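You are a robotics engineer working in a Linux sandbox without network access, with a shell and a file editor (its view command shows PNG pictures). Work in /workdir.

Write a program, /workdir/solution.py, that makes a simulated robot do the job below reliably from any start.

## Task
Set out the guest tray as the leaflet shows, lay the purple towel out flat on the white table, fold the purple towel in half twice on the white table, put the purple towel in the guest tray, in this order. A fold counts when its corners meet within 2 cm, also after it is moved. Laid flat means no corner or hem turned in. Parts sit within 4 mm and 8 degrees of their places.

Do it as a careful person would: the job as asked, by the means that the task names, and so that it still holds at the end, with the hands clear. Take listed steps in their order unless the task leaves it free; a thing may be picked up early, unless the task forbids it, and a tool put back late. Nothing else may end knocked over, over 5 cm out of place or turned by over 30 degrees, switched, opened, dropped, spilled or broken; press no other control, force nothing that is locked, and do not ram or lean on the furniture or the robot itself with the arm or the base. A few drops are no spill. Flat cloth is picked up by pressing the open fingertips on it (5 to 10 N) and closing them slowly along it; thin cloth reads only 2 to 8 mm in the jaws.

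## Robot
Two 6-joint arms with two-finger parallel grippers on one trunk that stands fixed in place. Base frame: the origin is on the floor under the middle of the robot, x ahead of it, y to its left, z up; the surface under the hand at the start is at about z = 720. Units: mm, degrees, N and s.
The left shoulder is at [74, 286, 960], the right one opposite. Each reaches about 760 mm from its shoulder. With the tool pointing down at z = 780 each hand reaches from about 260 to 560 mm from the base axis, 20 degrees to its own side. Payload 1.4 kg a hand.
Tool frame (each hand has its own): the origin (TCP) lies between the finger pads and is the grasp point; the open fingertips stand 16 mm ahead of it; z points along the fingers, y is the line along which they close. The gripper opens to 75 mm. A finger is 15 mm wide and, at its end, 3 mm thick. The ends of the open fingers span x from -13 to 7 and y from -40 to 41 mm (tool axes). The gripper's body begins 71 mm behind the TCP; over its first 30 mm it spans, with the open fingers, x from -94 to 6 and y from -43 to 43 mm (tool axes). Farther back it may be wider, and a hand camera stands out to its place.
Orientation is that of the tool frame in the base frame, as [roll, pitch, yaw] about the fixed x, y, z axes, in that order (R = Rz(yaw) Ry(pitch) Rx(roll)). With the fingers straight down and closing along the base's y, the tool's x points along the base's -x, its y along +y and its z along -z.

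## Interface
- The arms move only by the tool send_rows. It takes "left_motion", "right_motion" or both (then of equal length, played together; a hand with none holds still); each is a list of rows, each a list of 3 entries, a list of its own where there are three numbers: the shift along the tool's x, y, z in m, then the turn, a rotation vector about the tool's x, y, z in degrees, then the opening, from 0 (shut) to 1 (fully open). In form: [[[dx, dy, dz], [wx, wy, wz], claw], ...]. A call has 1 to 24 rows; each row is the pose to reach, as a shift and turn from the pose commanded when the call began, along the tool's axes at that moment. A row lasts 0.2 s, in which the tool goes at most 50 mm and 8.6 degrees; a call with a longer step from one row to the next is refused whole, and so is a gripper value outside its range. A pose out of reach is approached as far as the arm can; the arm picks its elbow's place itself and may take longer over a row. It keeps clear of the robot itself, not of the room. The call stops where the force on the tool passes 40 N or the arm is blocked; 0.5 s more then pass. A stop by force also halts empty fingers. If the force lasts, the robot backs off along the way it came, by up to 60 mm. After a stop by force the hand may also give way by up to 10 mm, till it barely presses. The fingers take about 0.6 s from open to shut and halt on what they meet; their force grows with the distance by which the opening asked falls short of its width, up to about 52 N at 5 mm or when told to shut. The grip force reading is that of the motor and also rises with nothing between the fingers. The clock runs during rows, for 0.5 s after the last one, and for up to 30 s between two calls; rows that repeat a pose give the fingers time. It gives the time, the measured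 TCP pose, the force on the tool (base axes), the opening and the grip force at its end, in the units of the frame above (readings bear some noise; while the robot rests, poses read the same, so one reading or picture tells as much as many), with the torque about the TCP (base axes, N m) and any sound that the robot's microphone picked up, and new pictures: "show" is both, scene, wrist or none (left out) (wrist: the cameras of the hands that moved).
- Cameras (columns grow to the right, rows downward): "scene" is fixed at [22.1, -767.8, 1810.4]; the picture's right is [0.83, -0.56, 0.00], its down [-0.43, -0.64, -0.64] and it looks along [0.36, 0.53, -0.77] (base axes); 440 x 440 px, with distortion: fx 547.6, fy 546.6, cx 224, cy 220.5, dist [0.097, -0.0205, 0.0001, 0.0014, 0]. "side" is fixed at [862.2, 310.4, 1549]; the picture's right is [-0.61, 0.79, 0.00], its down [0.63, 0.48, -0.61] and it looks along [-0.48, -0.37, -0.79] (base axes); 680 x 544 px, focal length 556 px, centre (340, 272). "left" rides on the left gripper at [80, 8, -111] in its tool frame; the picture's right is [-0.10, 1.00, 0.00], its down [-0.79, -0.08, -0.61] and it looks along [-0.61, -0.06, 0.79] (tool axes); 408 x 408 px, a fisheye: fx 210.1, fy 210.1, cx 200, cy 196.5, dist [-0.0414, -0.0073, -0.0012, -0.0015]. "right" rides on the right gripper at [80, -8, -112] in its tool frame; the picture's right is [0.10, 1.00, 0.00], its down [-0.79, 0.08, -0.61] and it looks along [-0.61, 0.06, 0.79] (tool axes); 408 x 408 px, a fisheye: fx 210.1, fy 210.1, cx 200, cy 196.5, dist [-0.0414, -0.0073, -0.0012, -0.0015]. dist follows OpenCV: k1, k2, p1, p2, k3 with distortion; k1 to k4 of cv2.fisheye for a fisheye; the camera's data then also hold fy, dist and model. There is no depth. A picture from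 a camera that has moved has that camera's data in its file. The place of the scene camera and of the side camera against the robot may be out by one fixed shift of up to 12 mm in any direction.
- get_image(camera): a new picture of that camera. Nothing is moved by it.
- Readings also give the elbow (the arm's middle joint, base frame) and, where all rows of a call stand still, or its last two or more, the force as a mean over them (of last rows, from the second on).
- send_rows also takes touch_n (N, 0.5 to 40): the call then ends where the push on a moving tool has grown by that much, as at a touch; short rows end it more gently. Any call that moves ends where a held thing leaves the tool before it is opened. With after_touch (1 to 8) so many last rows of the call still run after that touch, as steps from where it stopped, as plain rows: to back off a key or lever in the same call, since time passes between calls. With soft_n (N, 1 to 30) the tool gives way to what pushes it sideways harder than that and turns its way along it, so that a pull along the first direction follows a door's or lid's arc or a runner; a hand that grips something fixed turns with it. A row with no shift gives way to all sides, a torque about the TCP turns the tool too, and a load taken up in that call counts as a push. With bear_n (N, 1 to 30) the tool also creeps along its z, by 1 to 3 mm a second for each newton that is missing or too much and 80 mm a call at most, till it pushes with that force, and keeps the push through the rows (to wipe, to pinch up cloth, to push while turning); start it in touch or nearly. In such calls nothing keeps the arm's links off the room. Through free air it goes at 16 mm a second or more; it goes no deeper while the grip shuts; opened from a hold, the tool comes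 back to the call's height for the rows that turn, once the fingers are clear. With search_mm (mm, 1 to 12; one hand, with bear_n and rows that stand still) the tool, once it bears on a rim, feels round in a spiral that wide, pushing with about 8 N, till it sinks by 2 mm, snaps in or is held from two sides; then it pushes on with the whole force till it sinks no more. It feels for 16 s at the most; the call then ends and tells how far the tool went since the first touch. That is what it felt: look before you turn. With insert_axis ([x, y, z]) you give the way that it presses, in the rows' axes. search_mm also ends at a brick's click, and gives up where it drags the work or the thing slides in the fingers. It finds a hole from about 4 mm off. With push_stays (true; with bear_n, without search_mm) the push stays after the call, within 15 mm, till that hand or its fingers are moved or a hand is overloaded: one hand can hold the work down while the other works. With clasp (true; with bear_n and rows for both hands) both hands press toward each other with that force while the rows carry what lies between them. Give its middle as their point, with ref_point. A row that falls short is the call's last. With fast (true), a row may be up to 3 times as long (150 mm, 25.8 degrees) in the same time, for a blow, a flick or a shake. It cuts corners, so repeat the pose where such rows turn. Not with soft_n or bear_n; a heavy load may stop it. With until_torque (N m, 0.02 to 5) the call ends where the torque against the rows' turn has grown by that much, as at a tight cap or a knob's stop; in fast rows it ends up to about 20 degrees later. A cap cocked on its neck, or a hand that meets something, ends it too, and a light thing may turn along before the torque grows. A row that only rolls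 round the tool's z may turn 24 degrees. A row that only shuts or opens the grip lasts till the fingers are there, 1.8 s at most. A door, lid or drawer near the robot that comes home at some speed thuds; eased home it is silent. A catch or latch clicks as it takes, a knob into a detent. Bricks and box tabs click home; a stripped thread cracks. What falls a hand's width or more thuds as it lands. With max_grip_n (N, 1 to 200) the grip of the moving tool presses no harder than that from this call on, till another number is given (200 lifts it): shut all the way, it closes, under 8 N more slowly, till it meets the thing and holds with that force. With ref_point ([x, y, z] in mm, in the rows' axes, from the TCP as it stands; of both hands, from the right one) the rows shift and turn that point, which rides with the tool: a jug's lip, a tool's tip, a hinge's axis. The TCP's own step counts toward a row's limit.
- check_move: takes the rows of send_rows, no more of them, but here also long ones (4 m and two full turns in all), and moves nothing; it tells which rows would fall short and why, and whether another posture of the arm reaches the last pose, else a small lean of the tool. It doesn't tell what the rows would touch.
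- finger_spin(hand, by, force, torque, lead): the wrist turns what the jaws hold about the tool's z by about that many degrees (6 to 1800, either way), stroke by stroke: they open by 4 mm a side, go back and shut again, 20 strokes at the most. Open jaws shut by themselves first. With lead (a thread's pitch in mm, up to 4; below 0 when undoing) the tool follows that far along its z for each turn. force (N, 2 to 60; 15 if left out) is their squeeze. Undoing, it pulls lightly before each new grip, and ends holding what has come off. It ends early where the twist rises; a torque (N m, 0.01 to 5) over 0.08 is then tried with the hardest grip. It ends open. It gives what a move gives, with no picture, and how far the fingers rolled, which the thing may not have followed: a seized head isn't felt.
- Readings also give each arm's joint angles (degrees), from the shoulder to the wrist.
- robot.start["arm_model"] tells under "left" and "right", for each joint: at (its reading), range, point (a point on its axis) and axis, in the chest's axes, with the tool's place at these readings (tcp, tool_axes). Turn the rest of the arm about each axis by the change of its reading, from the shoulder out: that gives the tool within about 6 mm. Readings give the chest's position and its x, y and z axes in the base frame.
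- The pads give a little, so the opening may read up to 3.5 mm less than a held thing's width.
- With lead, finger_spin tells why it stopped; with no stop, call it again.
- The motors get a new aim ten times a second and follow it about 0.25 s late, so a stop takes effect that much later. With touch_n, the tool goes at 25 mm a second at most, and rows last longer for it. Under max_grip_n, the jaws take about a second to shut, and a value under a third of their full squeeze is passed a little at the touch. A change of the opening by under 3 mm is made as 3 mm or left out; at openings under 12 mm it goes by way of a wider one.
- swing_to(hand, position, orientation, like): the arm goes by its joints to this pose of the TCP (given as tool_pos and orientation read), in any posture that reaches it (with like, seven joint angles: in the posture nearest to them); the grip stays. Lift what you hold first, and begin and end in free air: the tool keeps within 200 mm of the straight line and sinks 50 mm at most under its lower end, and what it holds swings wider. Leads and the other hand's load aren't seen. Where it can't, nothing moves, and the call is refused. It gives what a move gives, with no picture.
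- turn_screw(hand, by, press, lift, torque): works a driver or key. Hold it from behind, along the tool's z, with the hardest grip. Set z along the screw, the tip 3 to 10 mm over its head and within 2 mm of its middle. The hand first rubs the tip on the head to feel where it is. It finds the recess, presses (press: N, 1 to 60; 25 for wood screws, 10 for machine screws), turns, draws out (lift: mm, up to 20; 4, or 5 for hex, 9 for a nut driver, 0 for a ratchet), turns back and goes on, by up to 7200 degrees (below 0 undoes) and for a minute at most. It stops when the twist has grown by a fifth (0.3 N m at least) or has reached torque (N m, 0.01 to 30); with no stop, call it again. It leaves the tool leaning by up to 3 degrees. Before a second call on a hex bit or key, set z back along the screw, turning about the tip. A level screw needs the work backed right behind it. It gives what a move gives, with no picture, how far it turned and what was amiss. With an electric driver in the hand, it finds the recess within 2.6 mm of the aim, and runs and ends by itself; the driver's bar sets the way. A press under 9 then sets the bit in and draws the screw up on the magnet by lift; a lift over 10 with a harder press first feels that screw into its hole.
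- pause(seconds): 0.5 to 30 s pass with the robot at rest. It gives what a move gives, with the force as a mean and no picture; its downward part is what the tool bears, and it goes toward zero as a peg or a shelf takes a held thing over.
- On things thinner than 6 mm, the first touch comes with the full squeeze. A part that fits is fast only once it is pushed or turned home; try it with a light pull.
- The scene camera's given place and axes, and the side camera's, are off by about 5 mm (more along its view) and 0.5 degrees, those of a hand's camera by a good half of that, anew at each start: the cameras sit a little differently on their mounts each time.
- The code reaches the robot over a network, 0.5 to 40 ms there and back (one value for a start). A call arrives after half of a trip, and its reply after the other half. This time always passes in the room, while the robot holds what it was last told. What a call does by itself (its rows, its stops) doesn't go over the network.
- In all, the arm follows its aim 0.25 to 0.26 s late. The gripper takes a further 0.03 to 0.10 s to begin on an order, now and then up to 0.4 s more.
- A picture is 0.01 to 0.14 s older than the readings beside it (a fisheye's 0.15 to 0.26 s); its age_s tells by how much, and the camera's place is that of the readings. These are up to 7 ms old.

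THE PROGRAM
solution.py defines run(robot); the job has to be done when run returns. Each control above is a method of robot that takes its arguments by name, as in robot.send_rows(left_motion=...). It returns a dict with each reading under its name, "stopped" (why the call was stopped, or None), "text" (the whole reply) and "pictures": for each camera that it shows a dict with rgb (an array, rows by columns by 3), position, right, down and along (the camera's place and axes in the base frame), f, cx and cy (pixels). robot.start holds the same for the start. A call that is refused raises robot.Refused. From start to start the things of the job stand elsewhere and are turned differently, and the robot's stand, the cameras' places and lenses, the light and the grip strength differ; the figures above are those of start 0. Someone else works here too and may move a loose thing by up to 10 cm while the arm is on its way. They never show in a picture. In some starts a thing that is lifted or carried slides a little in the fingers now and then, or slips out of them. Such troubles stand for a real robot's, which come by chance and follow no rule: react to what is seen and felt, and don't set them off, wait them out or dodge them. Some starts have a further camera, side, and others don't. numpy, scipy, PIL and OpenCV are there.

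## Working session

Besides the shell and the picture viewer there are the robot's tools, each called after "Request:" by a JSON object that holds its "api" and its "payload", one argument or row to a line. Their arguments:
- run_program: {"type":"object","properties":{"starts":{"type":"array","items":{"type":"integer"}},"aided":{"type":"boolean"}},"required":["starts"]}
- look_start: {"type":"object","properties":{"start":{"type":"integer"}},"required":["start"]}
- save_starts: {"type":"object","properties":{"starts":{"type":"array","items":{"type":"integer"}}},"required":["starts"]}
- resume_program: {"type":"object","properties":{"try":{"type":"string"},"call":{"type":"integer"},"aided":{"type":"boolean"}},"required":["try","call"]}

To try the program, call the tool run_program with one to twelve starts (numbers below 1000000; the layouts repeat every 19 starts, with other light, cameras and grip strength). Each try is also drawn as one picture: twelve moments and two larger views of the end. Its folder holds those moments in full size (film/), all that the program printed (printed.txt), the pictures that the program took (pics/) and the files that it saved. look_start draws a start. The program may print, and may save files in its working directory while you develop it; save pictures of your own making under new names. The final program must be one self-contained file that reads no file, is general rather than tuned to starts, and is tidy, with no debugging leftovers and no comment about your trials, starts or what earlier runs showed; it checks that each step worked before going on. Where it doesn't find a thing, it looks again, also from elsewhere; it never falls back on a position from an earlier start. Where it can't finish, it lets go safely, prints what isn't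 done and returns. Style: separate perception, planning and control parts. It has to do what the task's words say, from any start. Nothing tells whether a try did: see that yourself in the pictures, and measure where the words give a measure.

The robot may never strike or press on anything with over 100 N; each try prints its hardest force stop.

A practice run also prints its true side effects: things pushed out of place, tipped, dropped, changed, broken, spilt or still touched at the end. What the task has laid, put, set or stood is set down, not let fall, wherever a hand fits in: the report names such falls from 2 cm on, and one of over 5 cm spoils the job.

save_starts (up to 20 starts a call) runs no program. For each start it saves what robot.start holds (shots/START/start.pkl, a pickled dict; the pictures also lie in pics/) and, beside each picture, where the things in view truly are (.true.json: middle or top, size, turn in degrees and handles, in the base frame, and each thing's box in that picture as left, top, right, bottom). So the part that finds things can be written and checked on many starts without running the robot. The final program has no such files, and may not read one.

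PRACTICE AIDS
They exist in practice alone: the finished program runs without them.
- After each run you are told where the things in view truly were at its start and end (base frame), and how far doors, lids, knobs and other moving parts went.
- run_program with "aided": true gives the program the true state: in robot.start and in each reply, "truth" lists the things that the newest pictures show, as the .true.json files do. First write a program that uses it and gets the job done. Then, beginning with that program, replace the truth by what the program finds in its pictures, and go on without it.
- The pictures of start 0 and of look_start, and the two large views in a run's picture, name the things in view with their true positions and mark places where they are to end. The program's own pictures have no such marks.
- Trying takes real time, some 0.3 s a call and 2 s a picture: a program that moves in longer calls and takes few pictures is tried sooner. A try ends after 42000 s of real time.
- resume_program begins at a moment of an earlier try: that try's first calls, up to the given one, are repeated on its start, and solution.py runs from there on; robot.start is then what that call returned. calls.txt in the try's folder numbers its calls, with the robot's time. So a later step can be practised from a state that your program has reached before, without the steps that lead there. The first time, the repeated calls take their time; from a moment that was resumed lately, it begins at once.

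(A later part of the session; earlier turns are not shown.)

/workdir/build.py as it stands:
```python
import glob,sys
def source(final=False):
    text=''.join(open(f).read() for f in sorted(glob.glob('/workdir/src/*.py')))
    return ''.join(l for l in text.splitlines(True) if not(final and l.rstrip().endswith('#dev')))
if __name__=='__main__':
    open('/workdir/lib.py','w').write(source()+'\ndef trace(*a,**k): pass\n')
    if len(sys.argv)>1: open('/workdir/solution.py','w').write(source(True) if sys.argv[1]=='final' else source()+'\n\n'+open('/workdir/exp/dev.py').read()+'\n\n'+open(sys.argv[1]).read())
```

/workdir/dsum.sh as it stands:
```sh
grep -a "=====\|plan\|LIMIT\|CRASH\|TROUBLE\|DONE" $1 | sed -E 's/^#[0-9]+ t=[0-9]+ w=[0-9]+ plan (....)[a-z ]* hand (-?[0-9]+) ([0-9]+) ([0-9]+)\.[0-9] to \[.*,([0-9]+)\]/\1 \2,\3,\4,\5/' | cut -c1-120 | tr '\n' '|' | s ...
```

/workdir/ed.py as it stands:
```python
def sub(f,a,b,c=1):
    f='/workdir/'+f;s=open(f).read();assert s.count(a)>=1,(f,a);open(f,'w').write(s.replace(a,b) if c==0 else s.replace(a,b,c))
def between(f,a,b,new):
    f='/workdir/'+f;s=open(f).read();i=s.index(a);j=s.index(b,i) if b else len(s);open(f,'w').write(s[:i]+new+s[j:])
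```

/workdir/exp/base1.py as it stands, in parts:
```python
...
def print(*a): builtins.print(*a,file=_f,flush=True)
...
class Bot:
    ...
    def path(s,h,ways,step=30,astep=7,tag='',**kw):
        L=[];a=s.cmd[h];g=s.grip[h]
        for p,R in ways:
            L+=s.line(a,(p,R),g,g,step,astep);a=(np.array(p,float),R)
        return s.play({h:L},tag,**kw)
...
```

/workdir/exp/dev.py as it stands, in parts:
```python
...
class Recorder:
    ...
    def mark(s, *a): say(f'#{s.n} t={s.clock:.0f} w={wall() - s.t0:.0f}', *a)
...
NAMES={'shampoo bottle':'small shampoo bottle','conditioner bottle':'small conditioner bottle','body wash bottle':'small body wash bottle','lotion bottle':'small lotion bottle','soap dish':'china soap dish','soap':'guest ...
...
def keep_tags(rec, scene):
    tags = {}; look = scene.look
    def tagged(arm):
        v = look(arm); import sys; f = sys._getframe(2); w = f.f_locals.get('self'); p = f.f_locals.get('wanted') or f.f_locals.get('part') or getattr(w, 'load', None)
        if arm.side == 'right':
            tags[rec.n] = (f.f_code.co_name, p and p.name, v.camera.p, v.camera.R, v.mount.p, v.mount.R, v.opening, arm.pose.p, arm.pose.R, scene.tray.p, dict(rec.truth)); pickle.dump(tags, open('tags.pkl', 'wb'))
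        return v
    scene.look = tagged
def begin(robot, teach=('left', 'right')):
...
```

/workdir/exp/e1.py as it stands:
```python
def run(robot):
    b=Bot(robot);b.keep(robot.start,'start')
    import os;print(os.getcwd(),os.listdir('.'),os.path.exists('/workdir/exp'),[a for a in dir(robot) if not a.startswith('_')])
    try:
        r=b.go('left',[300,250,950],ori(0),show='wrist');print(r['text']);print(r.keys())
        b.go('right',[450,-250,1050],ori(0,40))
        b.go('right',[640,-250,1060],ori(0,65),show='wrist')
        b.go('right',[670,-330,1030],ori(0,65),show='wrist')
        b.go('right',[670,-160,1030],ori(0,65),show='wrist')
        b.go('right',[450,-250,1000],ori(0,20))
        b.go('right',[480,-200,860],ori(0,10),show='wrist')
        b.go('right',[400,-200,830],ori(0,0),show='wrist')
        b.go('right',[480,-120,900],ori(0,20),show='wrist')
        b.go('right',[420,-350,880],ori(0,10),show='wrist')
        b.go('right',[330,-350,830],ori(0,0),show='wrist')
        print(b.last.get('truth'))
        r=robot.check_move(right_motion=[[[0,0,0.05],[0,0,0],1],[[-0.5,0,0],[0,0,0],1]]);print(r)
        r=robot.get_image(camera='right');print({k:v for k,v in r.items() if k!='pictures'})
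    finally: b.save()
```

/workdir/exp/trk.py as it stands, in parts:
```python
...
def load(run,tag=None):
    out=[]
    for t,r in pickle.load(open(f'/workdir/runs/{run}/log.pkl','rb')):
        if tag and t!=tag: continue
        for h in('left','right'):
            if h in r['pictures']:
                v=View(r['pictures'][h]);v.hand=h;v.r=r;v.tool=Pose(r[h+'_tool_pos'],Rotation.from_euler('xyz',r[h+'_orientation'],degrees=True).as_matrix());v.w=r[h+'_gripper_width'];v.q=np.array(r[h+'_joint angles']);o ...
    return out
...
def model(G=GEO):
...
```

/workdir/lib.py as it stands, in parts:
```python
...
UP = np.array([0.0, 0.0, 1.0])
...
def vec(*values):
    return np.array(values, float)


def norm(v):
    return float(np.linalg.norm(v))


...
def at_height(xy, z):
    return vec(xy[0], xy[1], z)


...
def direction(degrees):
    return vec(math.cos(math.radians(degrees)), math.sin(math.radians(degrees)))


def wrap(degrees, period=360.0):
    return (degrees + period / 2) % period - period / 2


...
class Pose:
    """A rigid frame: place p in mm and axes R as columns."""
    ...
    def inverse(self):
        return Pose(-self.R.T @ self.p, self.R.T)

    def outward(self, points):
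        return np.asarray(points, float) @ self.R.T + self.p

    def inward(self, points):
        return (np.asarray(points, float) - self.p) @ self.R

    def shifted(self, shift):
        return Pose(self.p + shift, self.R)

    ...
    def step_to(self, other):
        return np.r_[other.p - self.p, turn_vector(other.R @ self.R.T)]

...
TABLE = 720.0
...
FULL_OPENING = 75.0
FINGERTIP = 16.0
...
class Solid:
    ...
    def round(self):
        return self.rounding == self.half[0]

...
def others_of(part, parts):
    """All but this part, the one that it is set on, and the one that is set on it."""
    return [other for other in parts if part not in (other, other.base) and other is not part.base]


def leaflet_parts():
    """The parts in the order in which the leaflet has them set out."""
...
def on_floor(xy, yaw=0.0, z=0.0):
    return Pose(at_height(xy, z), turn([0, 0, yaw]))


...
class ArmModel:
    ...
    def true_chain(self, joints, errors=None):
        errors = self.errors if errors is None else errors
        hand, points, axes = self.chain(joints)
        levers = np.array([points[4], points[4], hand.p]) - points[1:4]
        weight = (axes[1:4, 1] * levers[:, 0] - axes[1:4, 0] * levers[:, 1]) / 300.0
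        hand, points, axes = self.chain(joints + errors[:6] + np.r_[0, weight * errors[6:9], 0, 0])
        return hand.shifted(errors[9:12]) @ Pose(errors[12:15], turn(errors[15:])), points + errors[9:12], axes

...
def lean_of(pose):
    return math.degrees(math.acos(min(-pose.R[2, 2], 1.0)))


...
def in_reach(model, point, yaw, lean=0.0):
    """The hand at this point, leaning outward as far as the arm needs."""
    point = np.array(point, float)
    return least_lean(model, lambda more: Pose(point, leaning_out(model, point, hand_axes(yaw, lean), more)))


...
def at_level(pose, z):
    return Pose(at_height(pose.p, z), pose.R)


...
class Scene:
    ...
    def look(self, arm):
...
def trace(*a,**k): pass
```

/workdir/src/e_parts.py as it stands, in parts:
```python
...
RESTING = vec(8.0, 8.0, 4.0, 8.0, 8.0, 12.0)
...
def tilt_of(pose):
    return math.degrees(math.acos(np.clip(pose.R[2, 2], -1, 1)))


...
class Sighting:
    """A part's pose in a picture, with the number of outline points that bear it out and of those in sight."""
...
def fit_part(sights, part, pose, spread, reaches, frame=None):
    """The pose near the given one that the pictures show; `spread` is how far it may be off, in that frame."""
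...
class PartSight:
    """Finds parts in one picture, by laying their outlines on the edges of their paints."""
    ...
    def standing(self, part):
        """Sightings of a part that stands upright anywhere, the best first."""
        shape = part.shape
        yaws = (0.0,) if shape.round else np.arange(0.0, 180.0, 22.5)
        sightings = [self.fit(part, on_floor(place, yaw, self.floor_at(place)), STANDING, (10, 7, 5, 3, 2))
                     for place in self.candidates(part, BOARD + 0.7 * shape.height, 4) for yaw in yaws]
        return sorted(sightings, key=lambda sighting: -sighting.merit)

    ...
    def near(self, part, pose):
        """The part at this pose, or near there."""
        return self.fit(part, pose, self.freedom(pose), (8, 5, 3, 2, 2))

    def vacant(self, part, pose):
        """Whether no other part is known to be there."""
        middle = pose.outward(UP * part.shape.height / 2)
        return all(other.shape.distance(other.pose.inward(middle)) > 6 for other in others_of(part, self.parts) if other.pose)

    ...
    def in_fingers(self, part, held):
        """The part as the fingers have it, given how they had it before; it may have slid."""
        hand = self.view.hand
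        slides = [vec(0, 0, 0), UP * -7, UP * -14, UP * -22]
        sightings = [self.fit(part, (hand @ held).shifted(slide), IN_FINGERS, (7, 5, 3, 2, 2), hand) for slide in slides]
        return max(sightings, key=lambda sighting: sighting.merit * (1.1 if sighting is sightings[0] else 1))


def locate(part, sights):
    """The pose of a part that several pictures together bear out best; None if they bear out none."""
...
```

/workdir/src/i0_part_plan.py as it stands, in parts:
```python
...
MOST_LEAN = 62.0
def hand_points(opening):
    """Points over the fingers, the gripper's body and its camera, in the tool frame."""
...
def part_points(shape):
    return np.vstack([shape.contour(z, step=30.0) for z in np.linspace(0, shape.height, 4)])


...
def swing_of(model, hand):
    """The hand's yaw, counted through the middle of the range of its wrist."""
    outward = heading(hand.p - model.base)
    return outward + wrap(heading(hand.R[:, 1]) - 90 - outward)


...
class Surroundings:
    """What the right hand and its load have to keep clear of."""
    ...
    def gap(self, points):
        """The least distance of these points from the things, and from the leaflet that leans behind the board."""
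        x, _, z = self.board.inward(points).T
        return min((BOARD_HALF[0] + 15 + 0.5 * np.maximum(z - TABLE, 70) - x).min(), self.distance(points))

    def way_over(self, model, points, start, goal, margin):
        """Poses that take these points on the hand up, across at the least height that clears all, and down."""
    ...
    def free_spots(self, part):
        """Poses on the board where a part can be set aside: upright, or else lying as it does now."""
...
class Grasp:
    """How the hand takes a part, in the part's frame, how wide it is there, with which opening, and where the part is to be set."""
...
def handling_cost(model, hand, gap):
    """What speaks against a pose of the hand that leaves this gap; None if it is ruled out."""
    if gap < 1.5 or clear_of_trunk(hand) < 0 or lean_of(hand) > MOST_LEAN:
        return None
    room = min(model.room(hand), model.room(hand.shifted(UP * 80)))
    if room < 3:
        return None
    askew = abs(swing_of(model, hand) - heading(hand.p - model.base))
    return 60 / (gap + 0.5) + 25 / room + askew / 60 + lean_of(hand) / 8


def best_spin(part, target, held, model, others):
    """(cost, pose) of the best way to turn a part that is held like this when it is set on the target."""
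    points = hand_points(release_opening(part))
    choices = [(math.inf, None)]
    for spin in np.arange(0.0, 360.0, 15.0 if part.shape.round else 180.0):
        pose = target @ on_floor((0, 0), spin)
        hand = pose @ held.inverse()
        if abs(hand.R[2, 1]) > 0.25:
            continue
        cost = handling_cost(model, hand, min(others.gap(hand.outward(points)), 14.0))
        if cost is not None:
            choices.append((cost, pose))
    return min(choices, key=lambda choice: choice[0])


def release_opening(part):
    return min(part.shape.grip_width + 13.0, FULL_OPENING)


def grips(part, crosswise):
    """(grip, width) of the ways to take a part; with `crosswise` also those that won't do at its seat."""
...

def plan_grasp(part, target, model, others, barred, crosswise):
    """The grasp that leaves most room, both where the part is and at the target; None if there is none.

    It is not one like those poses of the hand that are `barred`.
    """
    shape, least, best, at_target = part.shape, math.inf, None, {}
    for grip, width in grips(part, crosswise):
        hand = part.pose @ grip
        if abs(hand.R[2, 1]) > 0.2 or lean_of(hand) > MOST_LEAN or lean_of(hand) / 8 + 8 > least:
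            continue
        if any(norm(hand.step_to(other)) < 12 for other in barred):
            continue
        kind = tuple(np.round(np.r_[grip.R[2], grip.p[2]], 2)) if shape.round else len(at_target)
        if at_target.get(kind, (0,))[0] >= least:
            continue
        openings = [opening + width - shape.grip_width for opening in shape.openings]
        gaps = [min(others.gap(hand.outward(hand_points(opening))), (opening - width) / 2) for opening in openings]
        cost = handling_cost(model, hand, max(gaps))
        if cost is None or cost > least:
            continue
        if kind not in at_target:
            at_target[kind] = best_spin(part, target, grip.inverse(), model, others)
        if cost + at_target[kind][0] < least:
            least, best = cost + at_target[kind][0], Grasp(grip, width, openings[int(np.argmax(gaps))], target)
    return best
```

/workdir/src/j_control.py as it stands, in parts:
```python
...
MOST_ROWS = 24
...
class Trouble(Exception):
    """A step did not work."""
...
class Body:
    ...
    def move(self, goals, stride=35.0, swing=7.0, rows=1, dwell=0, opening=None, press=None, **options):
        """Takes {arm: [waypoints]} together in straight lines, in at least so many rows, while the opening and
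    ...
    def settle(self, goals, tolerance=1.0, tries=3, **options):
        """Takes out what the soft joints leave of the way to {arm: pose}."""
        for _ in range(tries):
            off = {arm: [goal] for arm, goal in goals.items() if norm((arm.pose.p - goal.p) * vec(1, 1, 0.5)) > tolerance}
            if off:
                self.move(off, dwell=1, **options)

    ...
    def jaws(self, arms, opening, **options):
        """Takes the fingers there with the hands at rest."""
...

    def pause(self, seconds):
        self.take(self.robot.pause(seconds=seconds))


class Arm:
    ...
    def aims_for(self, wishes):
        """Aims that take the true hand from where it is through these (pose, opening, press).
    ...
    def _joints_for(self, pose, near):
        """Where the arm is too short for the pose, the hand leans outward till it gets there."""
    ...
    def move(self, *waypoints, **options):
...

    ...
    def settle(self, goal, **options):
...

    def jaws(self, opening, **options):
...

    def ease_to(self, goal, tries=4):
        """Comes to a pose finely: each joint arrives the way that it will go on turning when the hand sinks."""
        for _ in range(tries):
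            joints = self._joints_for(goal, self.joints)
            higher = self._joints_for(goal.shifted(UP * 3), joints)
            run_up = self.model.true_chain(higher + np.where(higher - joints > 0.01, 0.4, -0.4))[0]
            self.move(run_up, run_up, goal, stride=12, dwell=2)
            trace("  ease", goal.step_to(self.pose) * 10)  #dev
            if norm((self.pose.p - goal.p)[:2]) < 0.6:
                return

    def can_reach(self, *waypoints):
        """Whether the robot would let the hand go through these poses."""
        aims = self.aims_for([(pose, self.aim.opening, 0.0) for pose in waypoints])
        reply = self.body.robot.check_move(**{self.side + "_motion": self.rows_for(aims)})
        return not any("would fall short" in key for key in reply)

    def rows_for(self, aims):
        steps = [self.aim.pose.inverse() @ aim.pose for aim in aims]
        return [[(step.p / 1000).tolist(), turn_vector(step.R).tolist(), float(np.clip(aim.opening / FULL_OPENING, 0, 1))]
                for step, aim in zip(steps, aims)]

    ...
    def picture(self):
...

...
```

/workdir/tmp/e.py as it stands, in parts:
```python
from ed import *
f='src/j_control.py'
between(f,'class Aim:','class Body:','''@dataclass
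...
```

```bash
cd /workdir && cat > tmp/ed1.py <<'EOF'
from ed import *
f='src/i0_part_plan.py'
between(f,'def best_spin(','def release_opening(','''def spins(part, target, held, model, others):
    """(cost, pose) of the ways to turn a part that is held like this when it is set on the target, the best first."""
    points, choices = hand_points(release_opening(part)), []
    for spin in np.arange(0.0, 360.0, 15.0 if part.shape.round else 180.0):
        pose = target @ on_floor((0, 0), spin)
        hand = pose @ held.inverse()
        if abs(hand.R[2, 1]) < 0.25:
            choices.append((handling_cost(model, hand, min(others.gap(hand.outward(points)), 14.0)), pose))
    return sorted((choice for choice in choices if choice[0] < math.inf), key=lambda choice: choice[0])


''')
sub(f,'''leaves this gap; None if it is ruled out."""''','''leaves this gap; infinite if it is ruled out."""''')
sub(f,'''lean_of(hand) > MOST_LEAN:
        return None
    room = min(model.room(hand), model.room(hand.shifted(UP * 80)))
    if room < 3:
        return None''','''lean_of(hand) > MOST_LEAN:
        return math.inf
    room = min(model.room(hand), model.room(hand.shifted(UP * 80)))
    if room < 3:
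        return math.inf''')
s=open(f).read();i=s.index('def plan_grasp(')
open(f,'w').write(s[:i]+'''def plan_grasps(part, target, model, others, crosswise):
    """The grasps that leave room both where the part is and at the target, the roomiest first."""
    shape, choices, at_target = part.shape, [], {}
    for grip, width in grips(part, crosswise):
        hand = part.pose @ grip
        kind = tuple(np.round(np.r_[grip.R[2], grip.p[2]], 2)) if shape.round else len(at_target)
        if abs(hand.R[2, 1]) > 0.2 or lean_of(hand) > MOST_LEAN or at_target.get(kind) == []:
            continue
        openings = [opening + width - shape.grip_width for opening in shape.openings]
        gaps = [min(others.gap(hand.outward(hand_points(opening))), (opening - width) / 2) for opening in openings]
        cost = handling_cost(model, hand, max(gaps))
        if cost < math.inf and kind not in at_target:
            at_target[kind] = spins(part, target, grip.inverse(), model, others)
        if cost < math.inf and at_target[kind]:
            choices.append((cost + at_target[kind][0][0], Grasp(grip, width, openings[int(np.argmax(gaps))], target)))
    return [grasp for _, grasp in sorted(choices, key=lambda choice: choice[0])]
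''')

f='src/j_control.py'
between(f,'    def ease_to(','    def rows_for(','''    def ease_to(self, goal, tries=4):
        """Comes to a pose finely: each joint arrives the way that it will go on turning when the hand sinks."""
        for _ in range(tries):
            joints = self._joints_for(goal, self.joints)
            higher = self._joints_for(goal.shifted(UP * 3), joints)
            run_up = self.model.true_chain(higher + np.where(higher - joints > 0.01, 0.4, -0.4))[0]
            ended = self.move(run_up, run_up, goal, stride=12, dwell=2)
            trace("  ease", goal.step_to(self.pose) * 10)  #dev
            if ended or norm((self.pose.p - goal.p)[:2]) < 0.6:
                break
        return ended

    def can_reach(self, *waypoints):
        """Whether the robot would let the hand go through these poses to the last one."""
        aims = self.aims_for([(pose, self.aim.opening, 0.0) for pose in waypoints[-MOST_ROWS:]])
        reply = self.body.robot.check_move(**{self.side + "_motion": self.rows_for(aims)})
        trace("  reach", reply["text"][:150])  #dev
        return not any("would fall short" in key for key in reply)

''')
EOF
python tmp/ed1.py; cat ed.py; grep -rn "would fall short" --include=*.py . | head -5; python - <<'EOF'
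import pickle,glob
from dbg import *
import glob
for d in sorted(glob.glob('runs/01[23]_start*'))[:2]:
    f=open(d+'/log.pkl','rb');seen=set()
    while True:
        try: n,kw,res=pickle.load(f)
        except EOFError: break
        if n=='check_move':
            k=tuple(x[:25] for x in res.keys())
            if k not in seen and len(seen)<5: seen.add(k);print({a:str(b)[:260] for a,b in res.items()})
EOF
```

```text
def sub(f,a,b,c=1):
    f='/workdir/'+f;s=open(f).read();assert s.count(a)>=1,(f,a);open(f,'w').write(s.replace(a,b) if c==0 else s.replace(a,b,c))
def between(f,a,b,new):
    f='/workdir/'+f;s=open(f).read();i=s.index(a);j=s.index(b,i) if b else len(s);open(f,'w').write(s[:i]+new+s[j:])
./src/j_control.py:203:        return not any("would fall short" in key for key in reply)
./tmp/ed1.py:62:        return not any("would fall short" in key for key in reply)
./lib.py:1621:        return not any("would fall short" in key for key in reply)
```

```bash
cd /workdir && grep -l check_move exp/*.py; python - <<'EOF'
import pickle,glob
seen=set()
for d in sorted(glob.glob('runs/0[01][238]_start*')):
    import os
    if not os.path.exists(d+'/log.pkl'): print(d,os.listdir(d)[:8]);continue
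    f=open(d+'/log.pkl','rb')
    while True:
        try: x=pickle.load(f)
        except Exception: break
        if isinstance(x,tuple) and x[0]=='check_move':
            res=x[2];k=tuple(x[:25] for x in res.keys())
            if k not in seen and len(seen)<5: seen.add(k);print({a:str(b)[:260] for a,b in res.items()})
EOF
grep -h -B3 -A6 check_move exp/e10.py exp/e7.py 2>/dev/null | cut -c1-220 | head -50
```

```text
exp/e1.py
exp/e10.py
exp/e6.py
        for a, p in paths.items():
            st = a.steps_to(p); st += [st[-1]] * (n - len(st))
            kw[a.side + '_motion'] = [[(s.p / 1000).tolist(), turn_vector(s.R).tolist(), 58 / 75] for s in st]
        r = robot.check_move(**kw); return {k: v for k, v in r.items() if 'short' in k}
    def short(bad, side):
        for k, v in bad.items():
            if side in k:
                m = re.findall(r'short by ([\d.]+) mm', v); return float(m[-1]), ('b' if 'body' in v else '' if 'other arm' in v else 'r')
        return 0, ''
    def tp(arm, p, yaw, lean, tw=None): return tip_pose(vec(*p), yaw, lean, tw)
```

```bash
cd /workdir && grep -h -A3 check_move exp/e1.py exp/e6.py | cut -c1-250; ls runs | head -5; grep -h -i "short" runs/00[1-8]*/printed.txt runs/00[1-8]*/out.txt runs/00[1-9]*/calls.txt 2>/dev/null | cut -c1-400 | head -5
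```

```text
        r=robot.check_move(right_motion=[[[0,0,0.05],[0,0,0],1],[[-0.5,0,0],[0,0,0],1]]);print(r)
        r=robot.get_image(camera='right');print({k:v for k,v in r.items() if k!='pictures'})
    finally: b.save()
--
        r = robot.check_move(**{arm.side + '_motion': [[(s.p / 1000).tolist(), turn_vector(s.R).tolist(), 1.0] for s in st]})
        bad = [v for k, v in r.items() if 'short' in k]
        if bad and VARIANT == 0 and np.random.rand() < .15: say('      ', p, a, str(bad)[:300])
        return 'X' if bad else '.'
002_start0
003_start0
004_start0
004_start19
004_start38
{'stopped': None, 'text': "right hand would fall short: row 2 (row 2: the arm can't take that pose from this posture; short by 287.0 mm and 0.0 degrees; no clear posture reaches the last pose from here)", 'right hand would fall short': "row 2 (row 2: the arm can't take that pose from this posture; short by 287.0 mm and 0.0 degrees; no clear posture reaches the last pose from here)", 'truth': [{'na
       (170, 300, 740) (0, 0) ["row 3 (row 3: the arm would meet the robot's body; short by 53.0 mm and 1.0 degrees; no clear posture reaches the last pose from here; it does with the tool turned by [1.0, 15.0, 0.0] degrees about the base axes)"]
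       (230, 300, 740) (0, 0) ["row 2 (row 2: the arm would meet the robot's body; short by 13.0 mm and 1.0 degrees; no clear posture reaches the last pose from here; it does with the tool turned by [-10.0, 11.0, 0.0] degrees about the base axes)"]
       (260, 100, 740) (0, 20) ["row 3 (row 3: the arm would meet the robot's body; short by 75.0 mm and 2.0 degrees; no clear posture reaches the last pose from here; it does with the tool turned by [-19.0, 22.0, -7.0] degrees about the base axes)"]
       (290, 200, 740) (0, 20) ["row 3 (row 3: the arm would meet the robot's body; short by 44.0 mm and 2.0 degrees; no clear posture reaches the last pose from here; it does with the tool turned by [-9.0, 11.0, -4.0] degrees about the base axes)"]
```

```bash
cd /workdir && cat > src/l_parts.py <<'EOF'


# =============================================================================
# The job: setting out the tray
# =============================================================================

GRIP_FORCE = 20.0
SLIDE_MARGIN = 25.0
MOST_TROUBLES = 12
MOST_MOVES = 26
# Hand poses from which to look: x and y from the board's middle, z and yaw.
OVER_BOARD = ((10, -180, 955, 0), (0, -170, 945, -80), (20, -40, 945, 0), (90, -150, 940, -20), (0, -290, 955, -30),
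              (10, 120, 945, 30), (-40, -60, 930, -70))
OVER_SEATS = ((20, -20, 935, 0), (20, -50, 925, -70), (70, -10, 925, 20)) + OVER_BOARD
# Shifts from the seen middle of a seat with which a part is tried in it.
SEAT_TRIES = [vec(0, 0, 0)] * 2 + [at_height(direction(137.5 * k) * (0.8 + 0.15 * k), 0) for k in range(9)]


class TrayWork:
    """The right hand sets the parts on their seats in the leaflet's order.

    `placed` are the parts that were seen to sit there, `load` is the one in the fingers, and `held` its pose there.
    `failed` are the hand's poses in grasps that did not work.
    """

    def __init__(self, body, scene):
        self.scene, self.arm = scene, body.right
        self.parts, self.placed, self.failed = leaflet_parts(), [], []
        self.load = self.held = None

    @property
    def loose(self):
        return [part for part in self.parts if part not in self.placed]

    def set_out(self):
        moves = 0
        for _ in range(MOST_TROUBLES):
            try:
                self.survey(OVER_BOARD if self.loose else OVER_SEATS)
                if not self.loose:
                    return
                while self.loose and moves < MOST_MOVES:
                    moves += 1
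                    self.move_part(self.loose[0])
            except Trouble as trouble:
                print(f"Trying again: {trouble}.")
                trace("TROUBLE", trouble)  #dev
                self.let_go()
        raise Trouble("these aren't seen in their places: " + ", ".join(part.name for part in self.loose or self.parts))

    # Looking

    def sight(self):
        sight = PartSight(self.scene.look(self.arm), self.scene, self.parts)
        for part in self.placed:
            part.pose = self.seat_of(part)
        return sight

    def seat_of(self, part):
        return self.scene.tray @ Pose(part.seat)

    def on_seat(self, part, pose, tolerance):
        off = self.seat_of(part).inverse() @ pose
        middle = UP * part.shape.height / 2
        trace("  seat", part.name, (off.outward(middle) - middle) * 10, round(tilt_of(off), 1), round(wrap(off.yaw, 180)))  #dev
        return (norm(off.outward(middle) - middle) < tolerance and tilt_of(off) < 1.5 * tolerance
                and (part.shape.round or abs(wrap(off.yaw, 180)) < 1.5 * tolerance))

    def survey(self, viewpoints):
        """Finds all parts anew, from as many viewpoints as that takes."""
        missing, sights = sorted(self.parts, key=lambda part: part.hue is None), []
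        for x, y, z, yaw in viewpoints:
            self.travel(in_reach(self.arm.model, self.scene.board.outward((x, y, z)), yaw), opening=0)
            sights.append(self.sight())
            for part in list(missing) if len(sights) > 1 else ():
                pose = locate(part, sights[-3:])
                if pose is not None:
                    missing.remove(part)
                    part.pose = pose
                    if part in self.placed and not self.on_seat(part, pose, 9.0):
                        self.placed.remove(part)
            if not missing:
                return
        if any(part not in self.placed for part in missing):
            raise Trouble("these aren't found: " + ", ".join(part.name for part in missing))

    def watch(self, wanted):
        """Keeps up with the loose parts; tells how far the wanted one is from where it was thought to be."""
        sight, before = self.sight(), wanted.pose
        for part in self.loose:
            seen = sight.near(part, part.pose)
            if not seen.sure and seen.in_sight > 60:
                trace("  lost", part.name, seen.agreeing, seen.in_sight)  #dev
                seen = next((found for found in sight.standing(part) if found.sure and sight.vacant(part, found.pose)), seen)
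            if seen.sure:
                part.pose = seen.pose
            elif part is wanted:
                raise Trouble(f"the {part.name} isn't where it was")
        trace("  watch", wanted.name, (wanted.pose.p - before.p) * 10, part=wanted)  #dev
        return norm(before.step_to(wanted.pose) * vec(1, 1, 1, 0.5, 0.5, 0.5))

    def see_load(self):
        """Sees how the fingers have their load; gives how far the arm's model has it from where the picture does."""
        seen = self.sight()
        found = seen.in_fingers(self.load, self.held)
        if found.sure:
            self.held = seen.view.hand.inverse() @ found.pose
        self.load.pose = seen.view.hand @ self.held
        bias = (self.arm.pose @ self.held).p - self.load.pose.p
        trace("  load", found.agreeing, found.in_sight, self.held.p * 10, "bias", bias * 10, part=self.load)  #dev
        return bias

    # Moving

    def heed(self, ended, goal):
        """Makes sure that a move has got to its goal, or as good as there."""
        if ended and "left the tool" in ended and self.load:
            name, self.load = self.load.name, None
            raise Trouble(f"the {name} has slipped out of the fingers")
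        if ended and not ("out of reach" in ended and norm(self.arm.pose.p - goal.p) < 10):
            raise Trouble(f"a move of the right hand ended early ({ended})")

    def go(self, *waypoints, **options):
        self.heed(self.arm.move(*waypoints, **options), waypoints[-1])

    def ease_to(self, goal, **options):
        self.heed(self.arm.ease_to(goal, **options), goal)

    def way_to(self, goal, opening=0.0):
        """Poses that lead there over all that is in the way."""
        points = hand_points(max(self.arm.width, opening))
        if self.load:
            points = np.vstack([points, self.held.outward(part_points(self.load.shape))])
        around = Surroundings(self.scene, [part for part in self.parts if part is not self.load])
        return around.way_over(self.arm.model, points, self.arm.pose, goal, SLIDE_MARGIN)

    def travel(self, goal, opening=None):
        self.go(*self.way_to(goal, opening or 0.0), opening=opening, stride=30, dwell=2)

    def reaches(self, hand):
        return self.arm.can_reach(*self.way_to(hand.shifted(UP * 60)), hand.shifted(UP * -3))

    # Handling a part

    def around(self, part):
        return Surroundings(self.scene, others_of(part, self.parts))

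    def plan(self, part):
        """The grasp that takes the part to its seat, or else to a free spot where it can be taken better."""
        around, doubtful = self.around(part), []
        for k, target in enumerate([self.seat_of(part)] + around.free_spots(part)):
            for grasp in plan_grasps(part, target, self.arm.model, around, crosswise=k > 0)[:30]:
                hand = part.pose @ grasp.grip
                if all(norm(hand.step_to(other)) > 12 for other in self.failed) and self.reaches(hand):
                    trace("plan", part.name, "hand", round(swing_of(self.arm.model, hand)), round(lean_of(hand)), grasp.opening, "to", target.p, len(doubtful))  #dev
                    return grasp
                doubtful.append(grasp)
        if not doubtful:
            raise Trouble(f"the fingers have no room at the {part.name}")
        trace("plan doubtful", part.name)  #dev
        return doubtful[len(self.failed) % min(len(doubtful), 3)]

    def move_part(self, part):
        grasp = self.approach(part)
        self.take(part, grasp)
        if norm(grasp.target.p - self.seat_of(part).p) > 20:
            self.set_aside(grasp.target)
        else:
            self.insert(part)
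            self.check_seat(part)

    def approach(self, part):
        """Brings the open fingers just over the part, wherever it is by then."""
        for _ in range(4):
            grasp = self.plan(part)
            top = part.pose.outward(part_points(part.shape))[:, 2].max()
            self.travel(at_level(part.pose @ grasp.grip, max(top + 45, 835)), opening=grasp.opening)
            if self.watch(part) > 8:
                continue
            self.go(at_level(part.pose @ grasp.grip, top + FINGERTIP + 8), stride=20, dwell=2)
            if self.watch(part) < 6:
                return grasp
        raise Trouble(f"the {part.name} doesn't stay in one place")

    def take(self, part, grasp):
        arm, goal = self.arm, part.pose @ grasp.grip
        self.failed.append(goal)
        self.ease_to(at_level(goal, arm.pose.p[2] - 2), tries=2)
        if arm.move(goal, touch_n=7.0) and arm.pose.p[2] > goal.p[2] + 4:
            raise Trouble(f"the fingers met something at the {part.name}")
        arm.settle(goal, tries=2)
        arm.jaws(0, max_grip_n=GRIP_FORCE)
        if not -3.5 < arm.width - grasp.width < 2.5:
            raise Trouble(f"the {part.name} isn't in the fingers")
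        self.failed.pop()
        self.load, self.held = part, Pose(-goal.inward(arm.pose.p) * vec(1, 0, 1)) @ grasp.grip.inverse()
        trace("shut", arm.width, goal.inward(arm.pose.p) * 10, part=part)  #dev
        self.go(arm.pose.shifted(UP * 25), stride=10)

    def over(self, target, height):
        """The hand's pose that has the load so high over the target, turned about its axis as it is now."""
        spin = (target.inverse() @ self.load.pose).yaw
        spin = spin if self.load.shape.round else 180.0 * round(spin / 180)
        return (target @ on_floor((0, 0), spin) @ self.held.inverse()).shifted(UP * height)

    def bring(self, target, height):
        """Takes the load to so high over the target."""
        choices = [pose @ self.held.inverse() for _, pose in spins(self.load, target, self.held, self.arm.model, self.around(self.load))]
        choices = choices or [self.over(target, 0.0)]
        self.travel(next((hand for hand in choices if self.reaches(hand)), choices[0]).shifted(UP * height))
        self.see_load()

    def set_aside(self, spot):
        self.bring(spot, SLIDE_MARGIN)
        self.go(self.over(spot, 8.0), stride=12)
        self.go(self.over(spot, -6.0), stride=4, dwell=2)
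        self.release()

    def insert(self, part):
        """Lowers the part into its seat. Where it stays on the rim, it is lifted and tried again."""
        arm, rim = self.arm, part.depth
        self.bring(self.seat_of(part), rim + SLIDE_MARGIN)
        self.go(self.over(self.seat_of(part), rim + 5), stride=12, dwell=2)
        for shift in SEAT_TRIES:
            shift = shift + self.see_load()
            seat = self.seat_of(part).shifted(shift)
            self.ease_to(self.over(seat, rim + 3))
            self.see_load()  #dev
            self.go(self.over(seat, rim - 8), stride=4, dwell=2)
            trace("down", (arm.pose @ self.held).p[2] - seat.p[2], (arm.pose @ self.held).p[:2] * 10 - seat.p[:2] * 10, arm.force)  #dev
            if (arm.pose @ self.held).p[2] - seat.p[2] < max(rim - 4, rim / 2):
                self.go(self.over(seat, -3.0), stride=5, dwell=1)
                return self.release()
            self.go(self.over(seat, rim + 5), dwell=2)
        raise Trouble(f"the {part.name} doesn't go into its place")

    def release(self):
        arm, part = self.arm, self.load
        part.pose, self.load = arm.pose @ self.held, None
        arm.jaws(min(arm.width + 14.5, FULL_OPENING))
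        trace("open", arm.width, part=part)  #dev
        self.go(arm.pose.shifted(UP * 45), stride=12, dwell=2)

    def check_seat(self, part):
        """A shallow seat takes a second look from another side to tell whether the part is in it."""
        sights, shallow = [self.sight()], part.depth < 8
        for second_look in (True, False):
            seen = fit_part(sights, part, part.pose, RESTING, (8, 5, 3, 2, 2))
            trace("check", len(sights), seen.agreeing, seen.in_sight, part=part)  #dev
            if seen.sure and self.on_seat(part, seen.pose, 3.0 if shallow else 5.0) and not (shallow and second_look):
                return self.placed.append(part)
            if second_look:
                yaw = swing_of(self.arm.model, self.arm.pose)
                self.travel(in_reach(self.arm.model, at_height(np.maximum(part.pose.p, (300, -1e3, 0)), 880), 5.0 if abs(yaw) > 40 else -80.0))
                sights.append(self.sight())
        if not seen.sure:
            return self.placed.append(part)
        part.pose = seen.pose
        raise Trouble(f"the {part.name} doesn't sit in its place")

    def let_go(self):
        """Sets down on the board what is still in the fingers, and takes the hand up."""
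        arm = self.arm
        try:
            if self.load and arm.width > self.load.shape.grip_width / 2:
                self.set_aside(self.around(self.load).free_spots(self.load)[0])
        except Trouble:
            arm.move(at_level(arm.pose, TABLE), touch_n=5.0) if self.load else None
        self.load = None
        arm.jaws(min(arm.width + 12, FULL_OPENING))
        arm.move(at_level(arm.pose, max(arm.pose.p[2], 860)), stride=15)
EOF
cat > exp/e24.py <<'EOF'
MOST_TROUBLES=5
def fake_parts(rec,w,scene):
    def true(p):
        t=rec.truth[NAMES[p.name]];return on_floor(t['centre'],t['yaw']+90,t['foot_top_z'][0])
    for p in w.parts: p.pose=true(p)
    globals()['locate']=lambda p,s:p.pose
    globals()['fit_part']=lambda s,p,pose,*a:Sighting(pose,100,100,.5)
    w.on_seat=lambda *a:True
    R=w.arm;jaws=R.jaws;take=w.take
    def t(p,g):
        def j(o,**k): jaws(g.width);R.width=g.width
        R.jaws=j;take(p,g);R.jaws=jaws
    w.take=t
def experiment(robot):
    rec,body,scene,L,R=begin(robot,('right',))
    w=TrayWork(body,scene)
    if rec.fake: fake_parts(rec,w,scene)
    else: keep_tags(rec,scene)
    w.set_out();rec.mark('DONE')
EOF
python - <<'EOF'
from ed import *
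sub('dry.py',"    def pause(","    def check_move(s,**kw): return {'text':''}\n    def pause(")
sub('src/j_control.py','''        trace("  reach", reply["text"][:150])  #dev\n''','''        "short" in reply["text"] and trace("  reach", reply["text"][26:150])  #dev\n''')
EOF
python build.py exp/e24.py && (time python dry.py 0 3 8 > tmp/d1.txt 2>&1 & python dry.py 1 5 14 > tmp/d2.txt 2>&1; wait); sh dsum.sh tmp/d1.txt; sh dsum.sh tmp/d2.txt; head -50 tmp/d1.txt | cut -c1-160
```

```text
 0|sham 7,0,60,734 0|cond 36,8,60,734 0|body -112,0,60,734 0|loti -7,0,60,734 0|soap -88,0,26,734 0|soap -92,0,75,739 0|#144 t=162 w=14 plan jar hand -15 0 72.0 to [469,-226,734] 0|#165 t=183 w=17 plan lid hand -58 0 72.0 to [469,-226,784] 0|#191 t=213 w=18 DONE|
 3|   LIMIT 2 right [-53.  -2.  98.  80.  90. -53.] [ 182. -519. 1014.]|sham -83,0,60,734 0|cond 3,0,60,734 0|body 73,0,60,734 0|   LIMIT 77 right [-25.  56.  43.  80.  90. -98.] [ 495. -548.  890.]|loti -22,0,60,734 0|soap -88,0,26,734 0|soap -2,0,50,728 0|soap -91,0,75,739 0|#157 t=171 w=15 plan jar hand -45 0 72.0 to [419,-376,734] 0|#178 t=191 w=17 plan lid hand -88 0 72.0 to [419,-376,784] 0|#204 t=220 w=18 DONE
 8|sham -128,0,60,734 0|cond 36,8,60,734 0|body -67,0,60,734 0|loti -7,0,60,734 0|soap -88,0,26,734 0|soap -94,8,69,739 0|#142 t=161 w=15 plan jar hand -30 0 72.0 to [419,-276,734] 0|#163 t=181 w=17 plan lid hand -88 0 72.0 to [419,-276,784] 0|#189 t=210 w=18 DONE|

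 1|sham -105,0,60,734 0|cond 87,0,60,734 0|body -67,0,60,734 0|loti -64,0,60,734 0|soap -88,0,26,734 0|soap -92,0,75,739 0|#142 t=164 w=16 plan jar hand -15 0 72.0 to [419,-226,734] 0|#163 t=185 w=18 plan lid hand -88 0 72.0 to [419,-226,784] 0|#189 t=214 w=19 DONE|
 5|sham -136,0,60,734 0|cond 36,8,60,734 0|body -112,0,60,734 0|loti -22,0,60,734 0|soap -88,0,26,734 0|soap -92,0,75,739 0|#144 t=162 w=15 plan jar hand -30 0 72.0 to [419,-326,734] 0|#165 t=182 w=17 plan lid hand -88 0 72.0 to [419,-326,784] 0|#191 t=212 w=18 DONE|
 14|sham -38,0,46,734 0|cond -97,0,60,734 0|body -89,0,60,734 0|loti -7,0,60,734 0|soap -88,0,26,734 0|soap -99,0,75,739 0|#144 t=169 w=15 plan jar hand -30 0 72.0 to [419,-276,734] 0|#165 t=189 w=17 plan lid hand -88 0 72.0 to [419,-276,784] 0|#191 t=218 w=18 DONE|
===== 0
#5 t=13 w=0 taught
#10 t=21 w=2 plan shampoo bottle hand 7 0 60.0 to [501,-174,734] 0
#12 t=25 w=2   watch shampoo bottle [0,0,0] | err [0,0,0] seat [-36,-212,-6] tilt 0
#14 t=26 w=2   watch shampoo bottle [0,0,0] | err [0,0,0] seat [-36,-212,-6] tilt 0
#15 t=28 w=2   ease [3,11,1,-4,1,3]
#16 t=30 w=2   ease [0,0,0,0,0,0]
#18 t=31 w=2 shut 31.0 [0,0,0] | err [0,0,0] seat [-36,-212,-6] tilt 0
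#22 t=37 w=3   load 100 100 [0,0,460] bias [0,0,0] | err [31,212,36] seat [-36,-212,-6] tilt 0
#24 t=38 w=3   load 100 100 [0,0,460] bias [0,0,0] | err [36,210,25] seat [-36,-212,-6] tilt 0
#25 t=40 w=3   ease [0,0,0,0,0,0]
#26 t=40 w=3   load 100 100 [0,0,460] bias [0,0,0] | err [36,211,23] seat [-36,-212,-6] tilt 0
#27 t=41 w=3 down 6.0 [0,0] [0,0,-1]
#29 t=43 w=3 open 45.5 | err [36,211,4] seat [-36,-212,-6] tilt 0
#31 t=45 w=3 check 1 100 100 | err [36,211,4] seat [-36,-212,-6] tilt 0
#32 t=45 w=5 plan conditioner bottle hand 36 8 60.0 to [437,-174,734] 0
#35 t=51 w=5   watch conditioner bottle [0,0,0] | err [0,0,0] seat [93,-142,-6] tilt 0
#37 t=52 w=5   watch conditioner bottle [0,0,0] | err [0,0,0] seat [93,-142,-6] tilt 0
#38 t=54 w=5   ease [-2,18,1,-3,0,-3]
#39 t=55 w=5   ease [0,0,0,0,0,0]
#41 t=57 w=5 shut 31.0 [0,0,0] | err [0,0,0] seat [93,-142,-6] tilt 0
#45 t=61 w=5   load 100 100 [64,0,455] bias [0,0,0] | err [-98,140,37] seat [93,-142,-6] tilt 0
#47 t=62 w=5   load 100 100 [64,0,455] bias [0,0,0] | err [-93,141,25] seat [93,-142,-6] tilt 0
#48 t=64 w=5   ease [0,0,0,0,0,0]
#49 t=64 w=5   load 100 100 [64,0,455] bias [0,0,0] | err [-93,142,23] seat [93,-142,-6] tilt 0
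#50 t=66 w=5 down 6.0 [0,0] [0,0,-1]
#52 t=67 w=5 open 45.5 | err [-93,141,4] seat [93,-142,-6] tilt 0
#54 t=69 w=5 check 1 100 100 | err [-93,141,4] seat [93,-142,-6] tilt 0
#55 t=69 w=7 plan body wash bottle hand -112 0 60.0 to [373,-174,734] 0
#58 t=75 w=7   watch body wash bottle [0,0,0] | err [0,0,0] seat [157,-212,-6] tilt 0
#60 t=76 w=7   watch body wash bottle [0,0,0] | err [0,0,0] seat [157,-212,-6] tilt 0
#61 t=78 w=7   ease [2,15,-3,-4,1,3]
#62 t=79 w=7   ease [0,0,0,0,0,0]
#64 t=81 w=7 shut 31.0 [0,0,0] | err [0,0,0] seat [157,-212,-6] tilt 0
#69 t=88 w=8   load 100 100 [0,0,460] bias [0,0,0] | err [-152,214,53] seat [157,-212,-6] tilt 0
#71 t=90 w=8   load 100 100 [0,0,460] bias [0,0,0] | err [-162,209,19] seat [157,-212,-6] tilt 0
#72 t=91 w=8   ease [-1,4,0,0,0,0]
#73 t=91 w=8   load 100 100 [0,0,460] bias [0,0,0] | err [-157,212,23] seat [157,-212,-6] tilt 0
#74 t=93 w=8 down 6.0 [1,-5] [0,0,-1]
#76 t=95 w=8 open 45.5 | err [-157,212,4] seat [157,-212,-6] tilt 0
#78 t=96 w=8 check 1 100 100 | err [-157,212,4] seat [157,-212,-6] tilt 0
#79 t=96 w=10 plan lotion bottle hand -7 0 60.0 to [309,-174,734] 0
#81 t=99 w=10   watch lotion bottle [0,0,0] | err [0,0,0] seat [156,-142,-6] tilt 0
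#83 t=100 w=10   watch lotion bottle [0,0,0] | err [0,0,0] seat [156,-142,-6] tilt 0
#84 t=102 w=10   ease [0,0,0,0,0,0]
#86 t=103 w=10 shut 31.0 [0,0,0] | err [0,0,0] seat [156,-142,-6] tilt 0
#90 t=108 w=11   load 100 100 [0,0,460] bias [0,0,0] | err [-161,140,40] seat [156,-142,-6] tilt 0
#92 t=109 w=11   load 100 100 [0,0,460] bias [0,0,0] | err [-156,141,25] seat [156,-142,-6] tilt 0
#93 t=111 w=11   ease [0,0,0,0,0,0]
#94 t=111 w=11   load 100 100 [0,0,460] bias [0,0,0] | err [-156,142,23] seat [156,-142,-6] tilt 0
real	0m54.337s
user	0m52.380s
sys	0m1.332s
```

```bash
cd /workdir && grep -c "left the tool" runs/027_start*/out.txt | tr '\n' ' '; python - <<'EOF'
from ed import *
sub('src/l_parts.py','''            self.see_load()  #dev\n''','''            arm.picture(), trace("hover", part=part)  #dev\n''')
EOF
python build.py exp/e24.py
```

```text
runs/027_start0/out.txt:0 runs/027_start1/out.txt:4 runs/027_start14/out.txt:0 runs/027_start15/out.txt:2 runs/027_start18/out.txt:2 runs/027_start3/out.txt:0 runs/027_start4/out.txt:0 runs/027_start7/out.txt:0 runs/027_start8/out.txt:0 runs/027_start9/out.txt:0 
```

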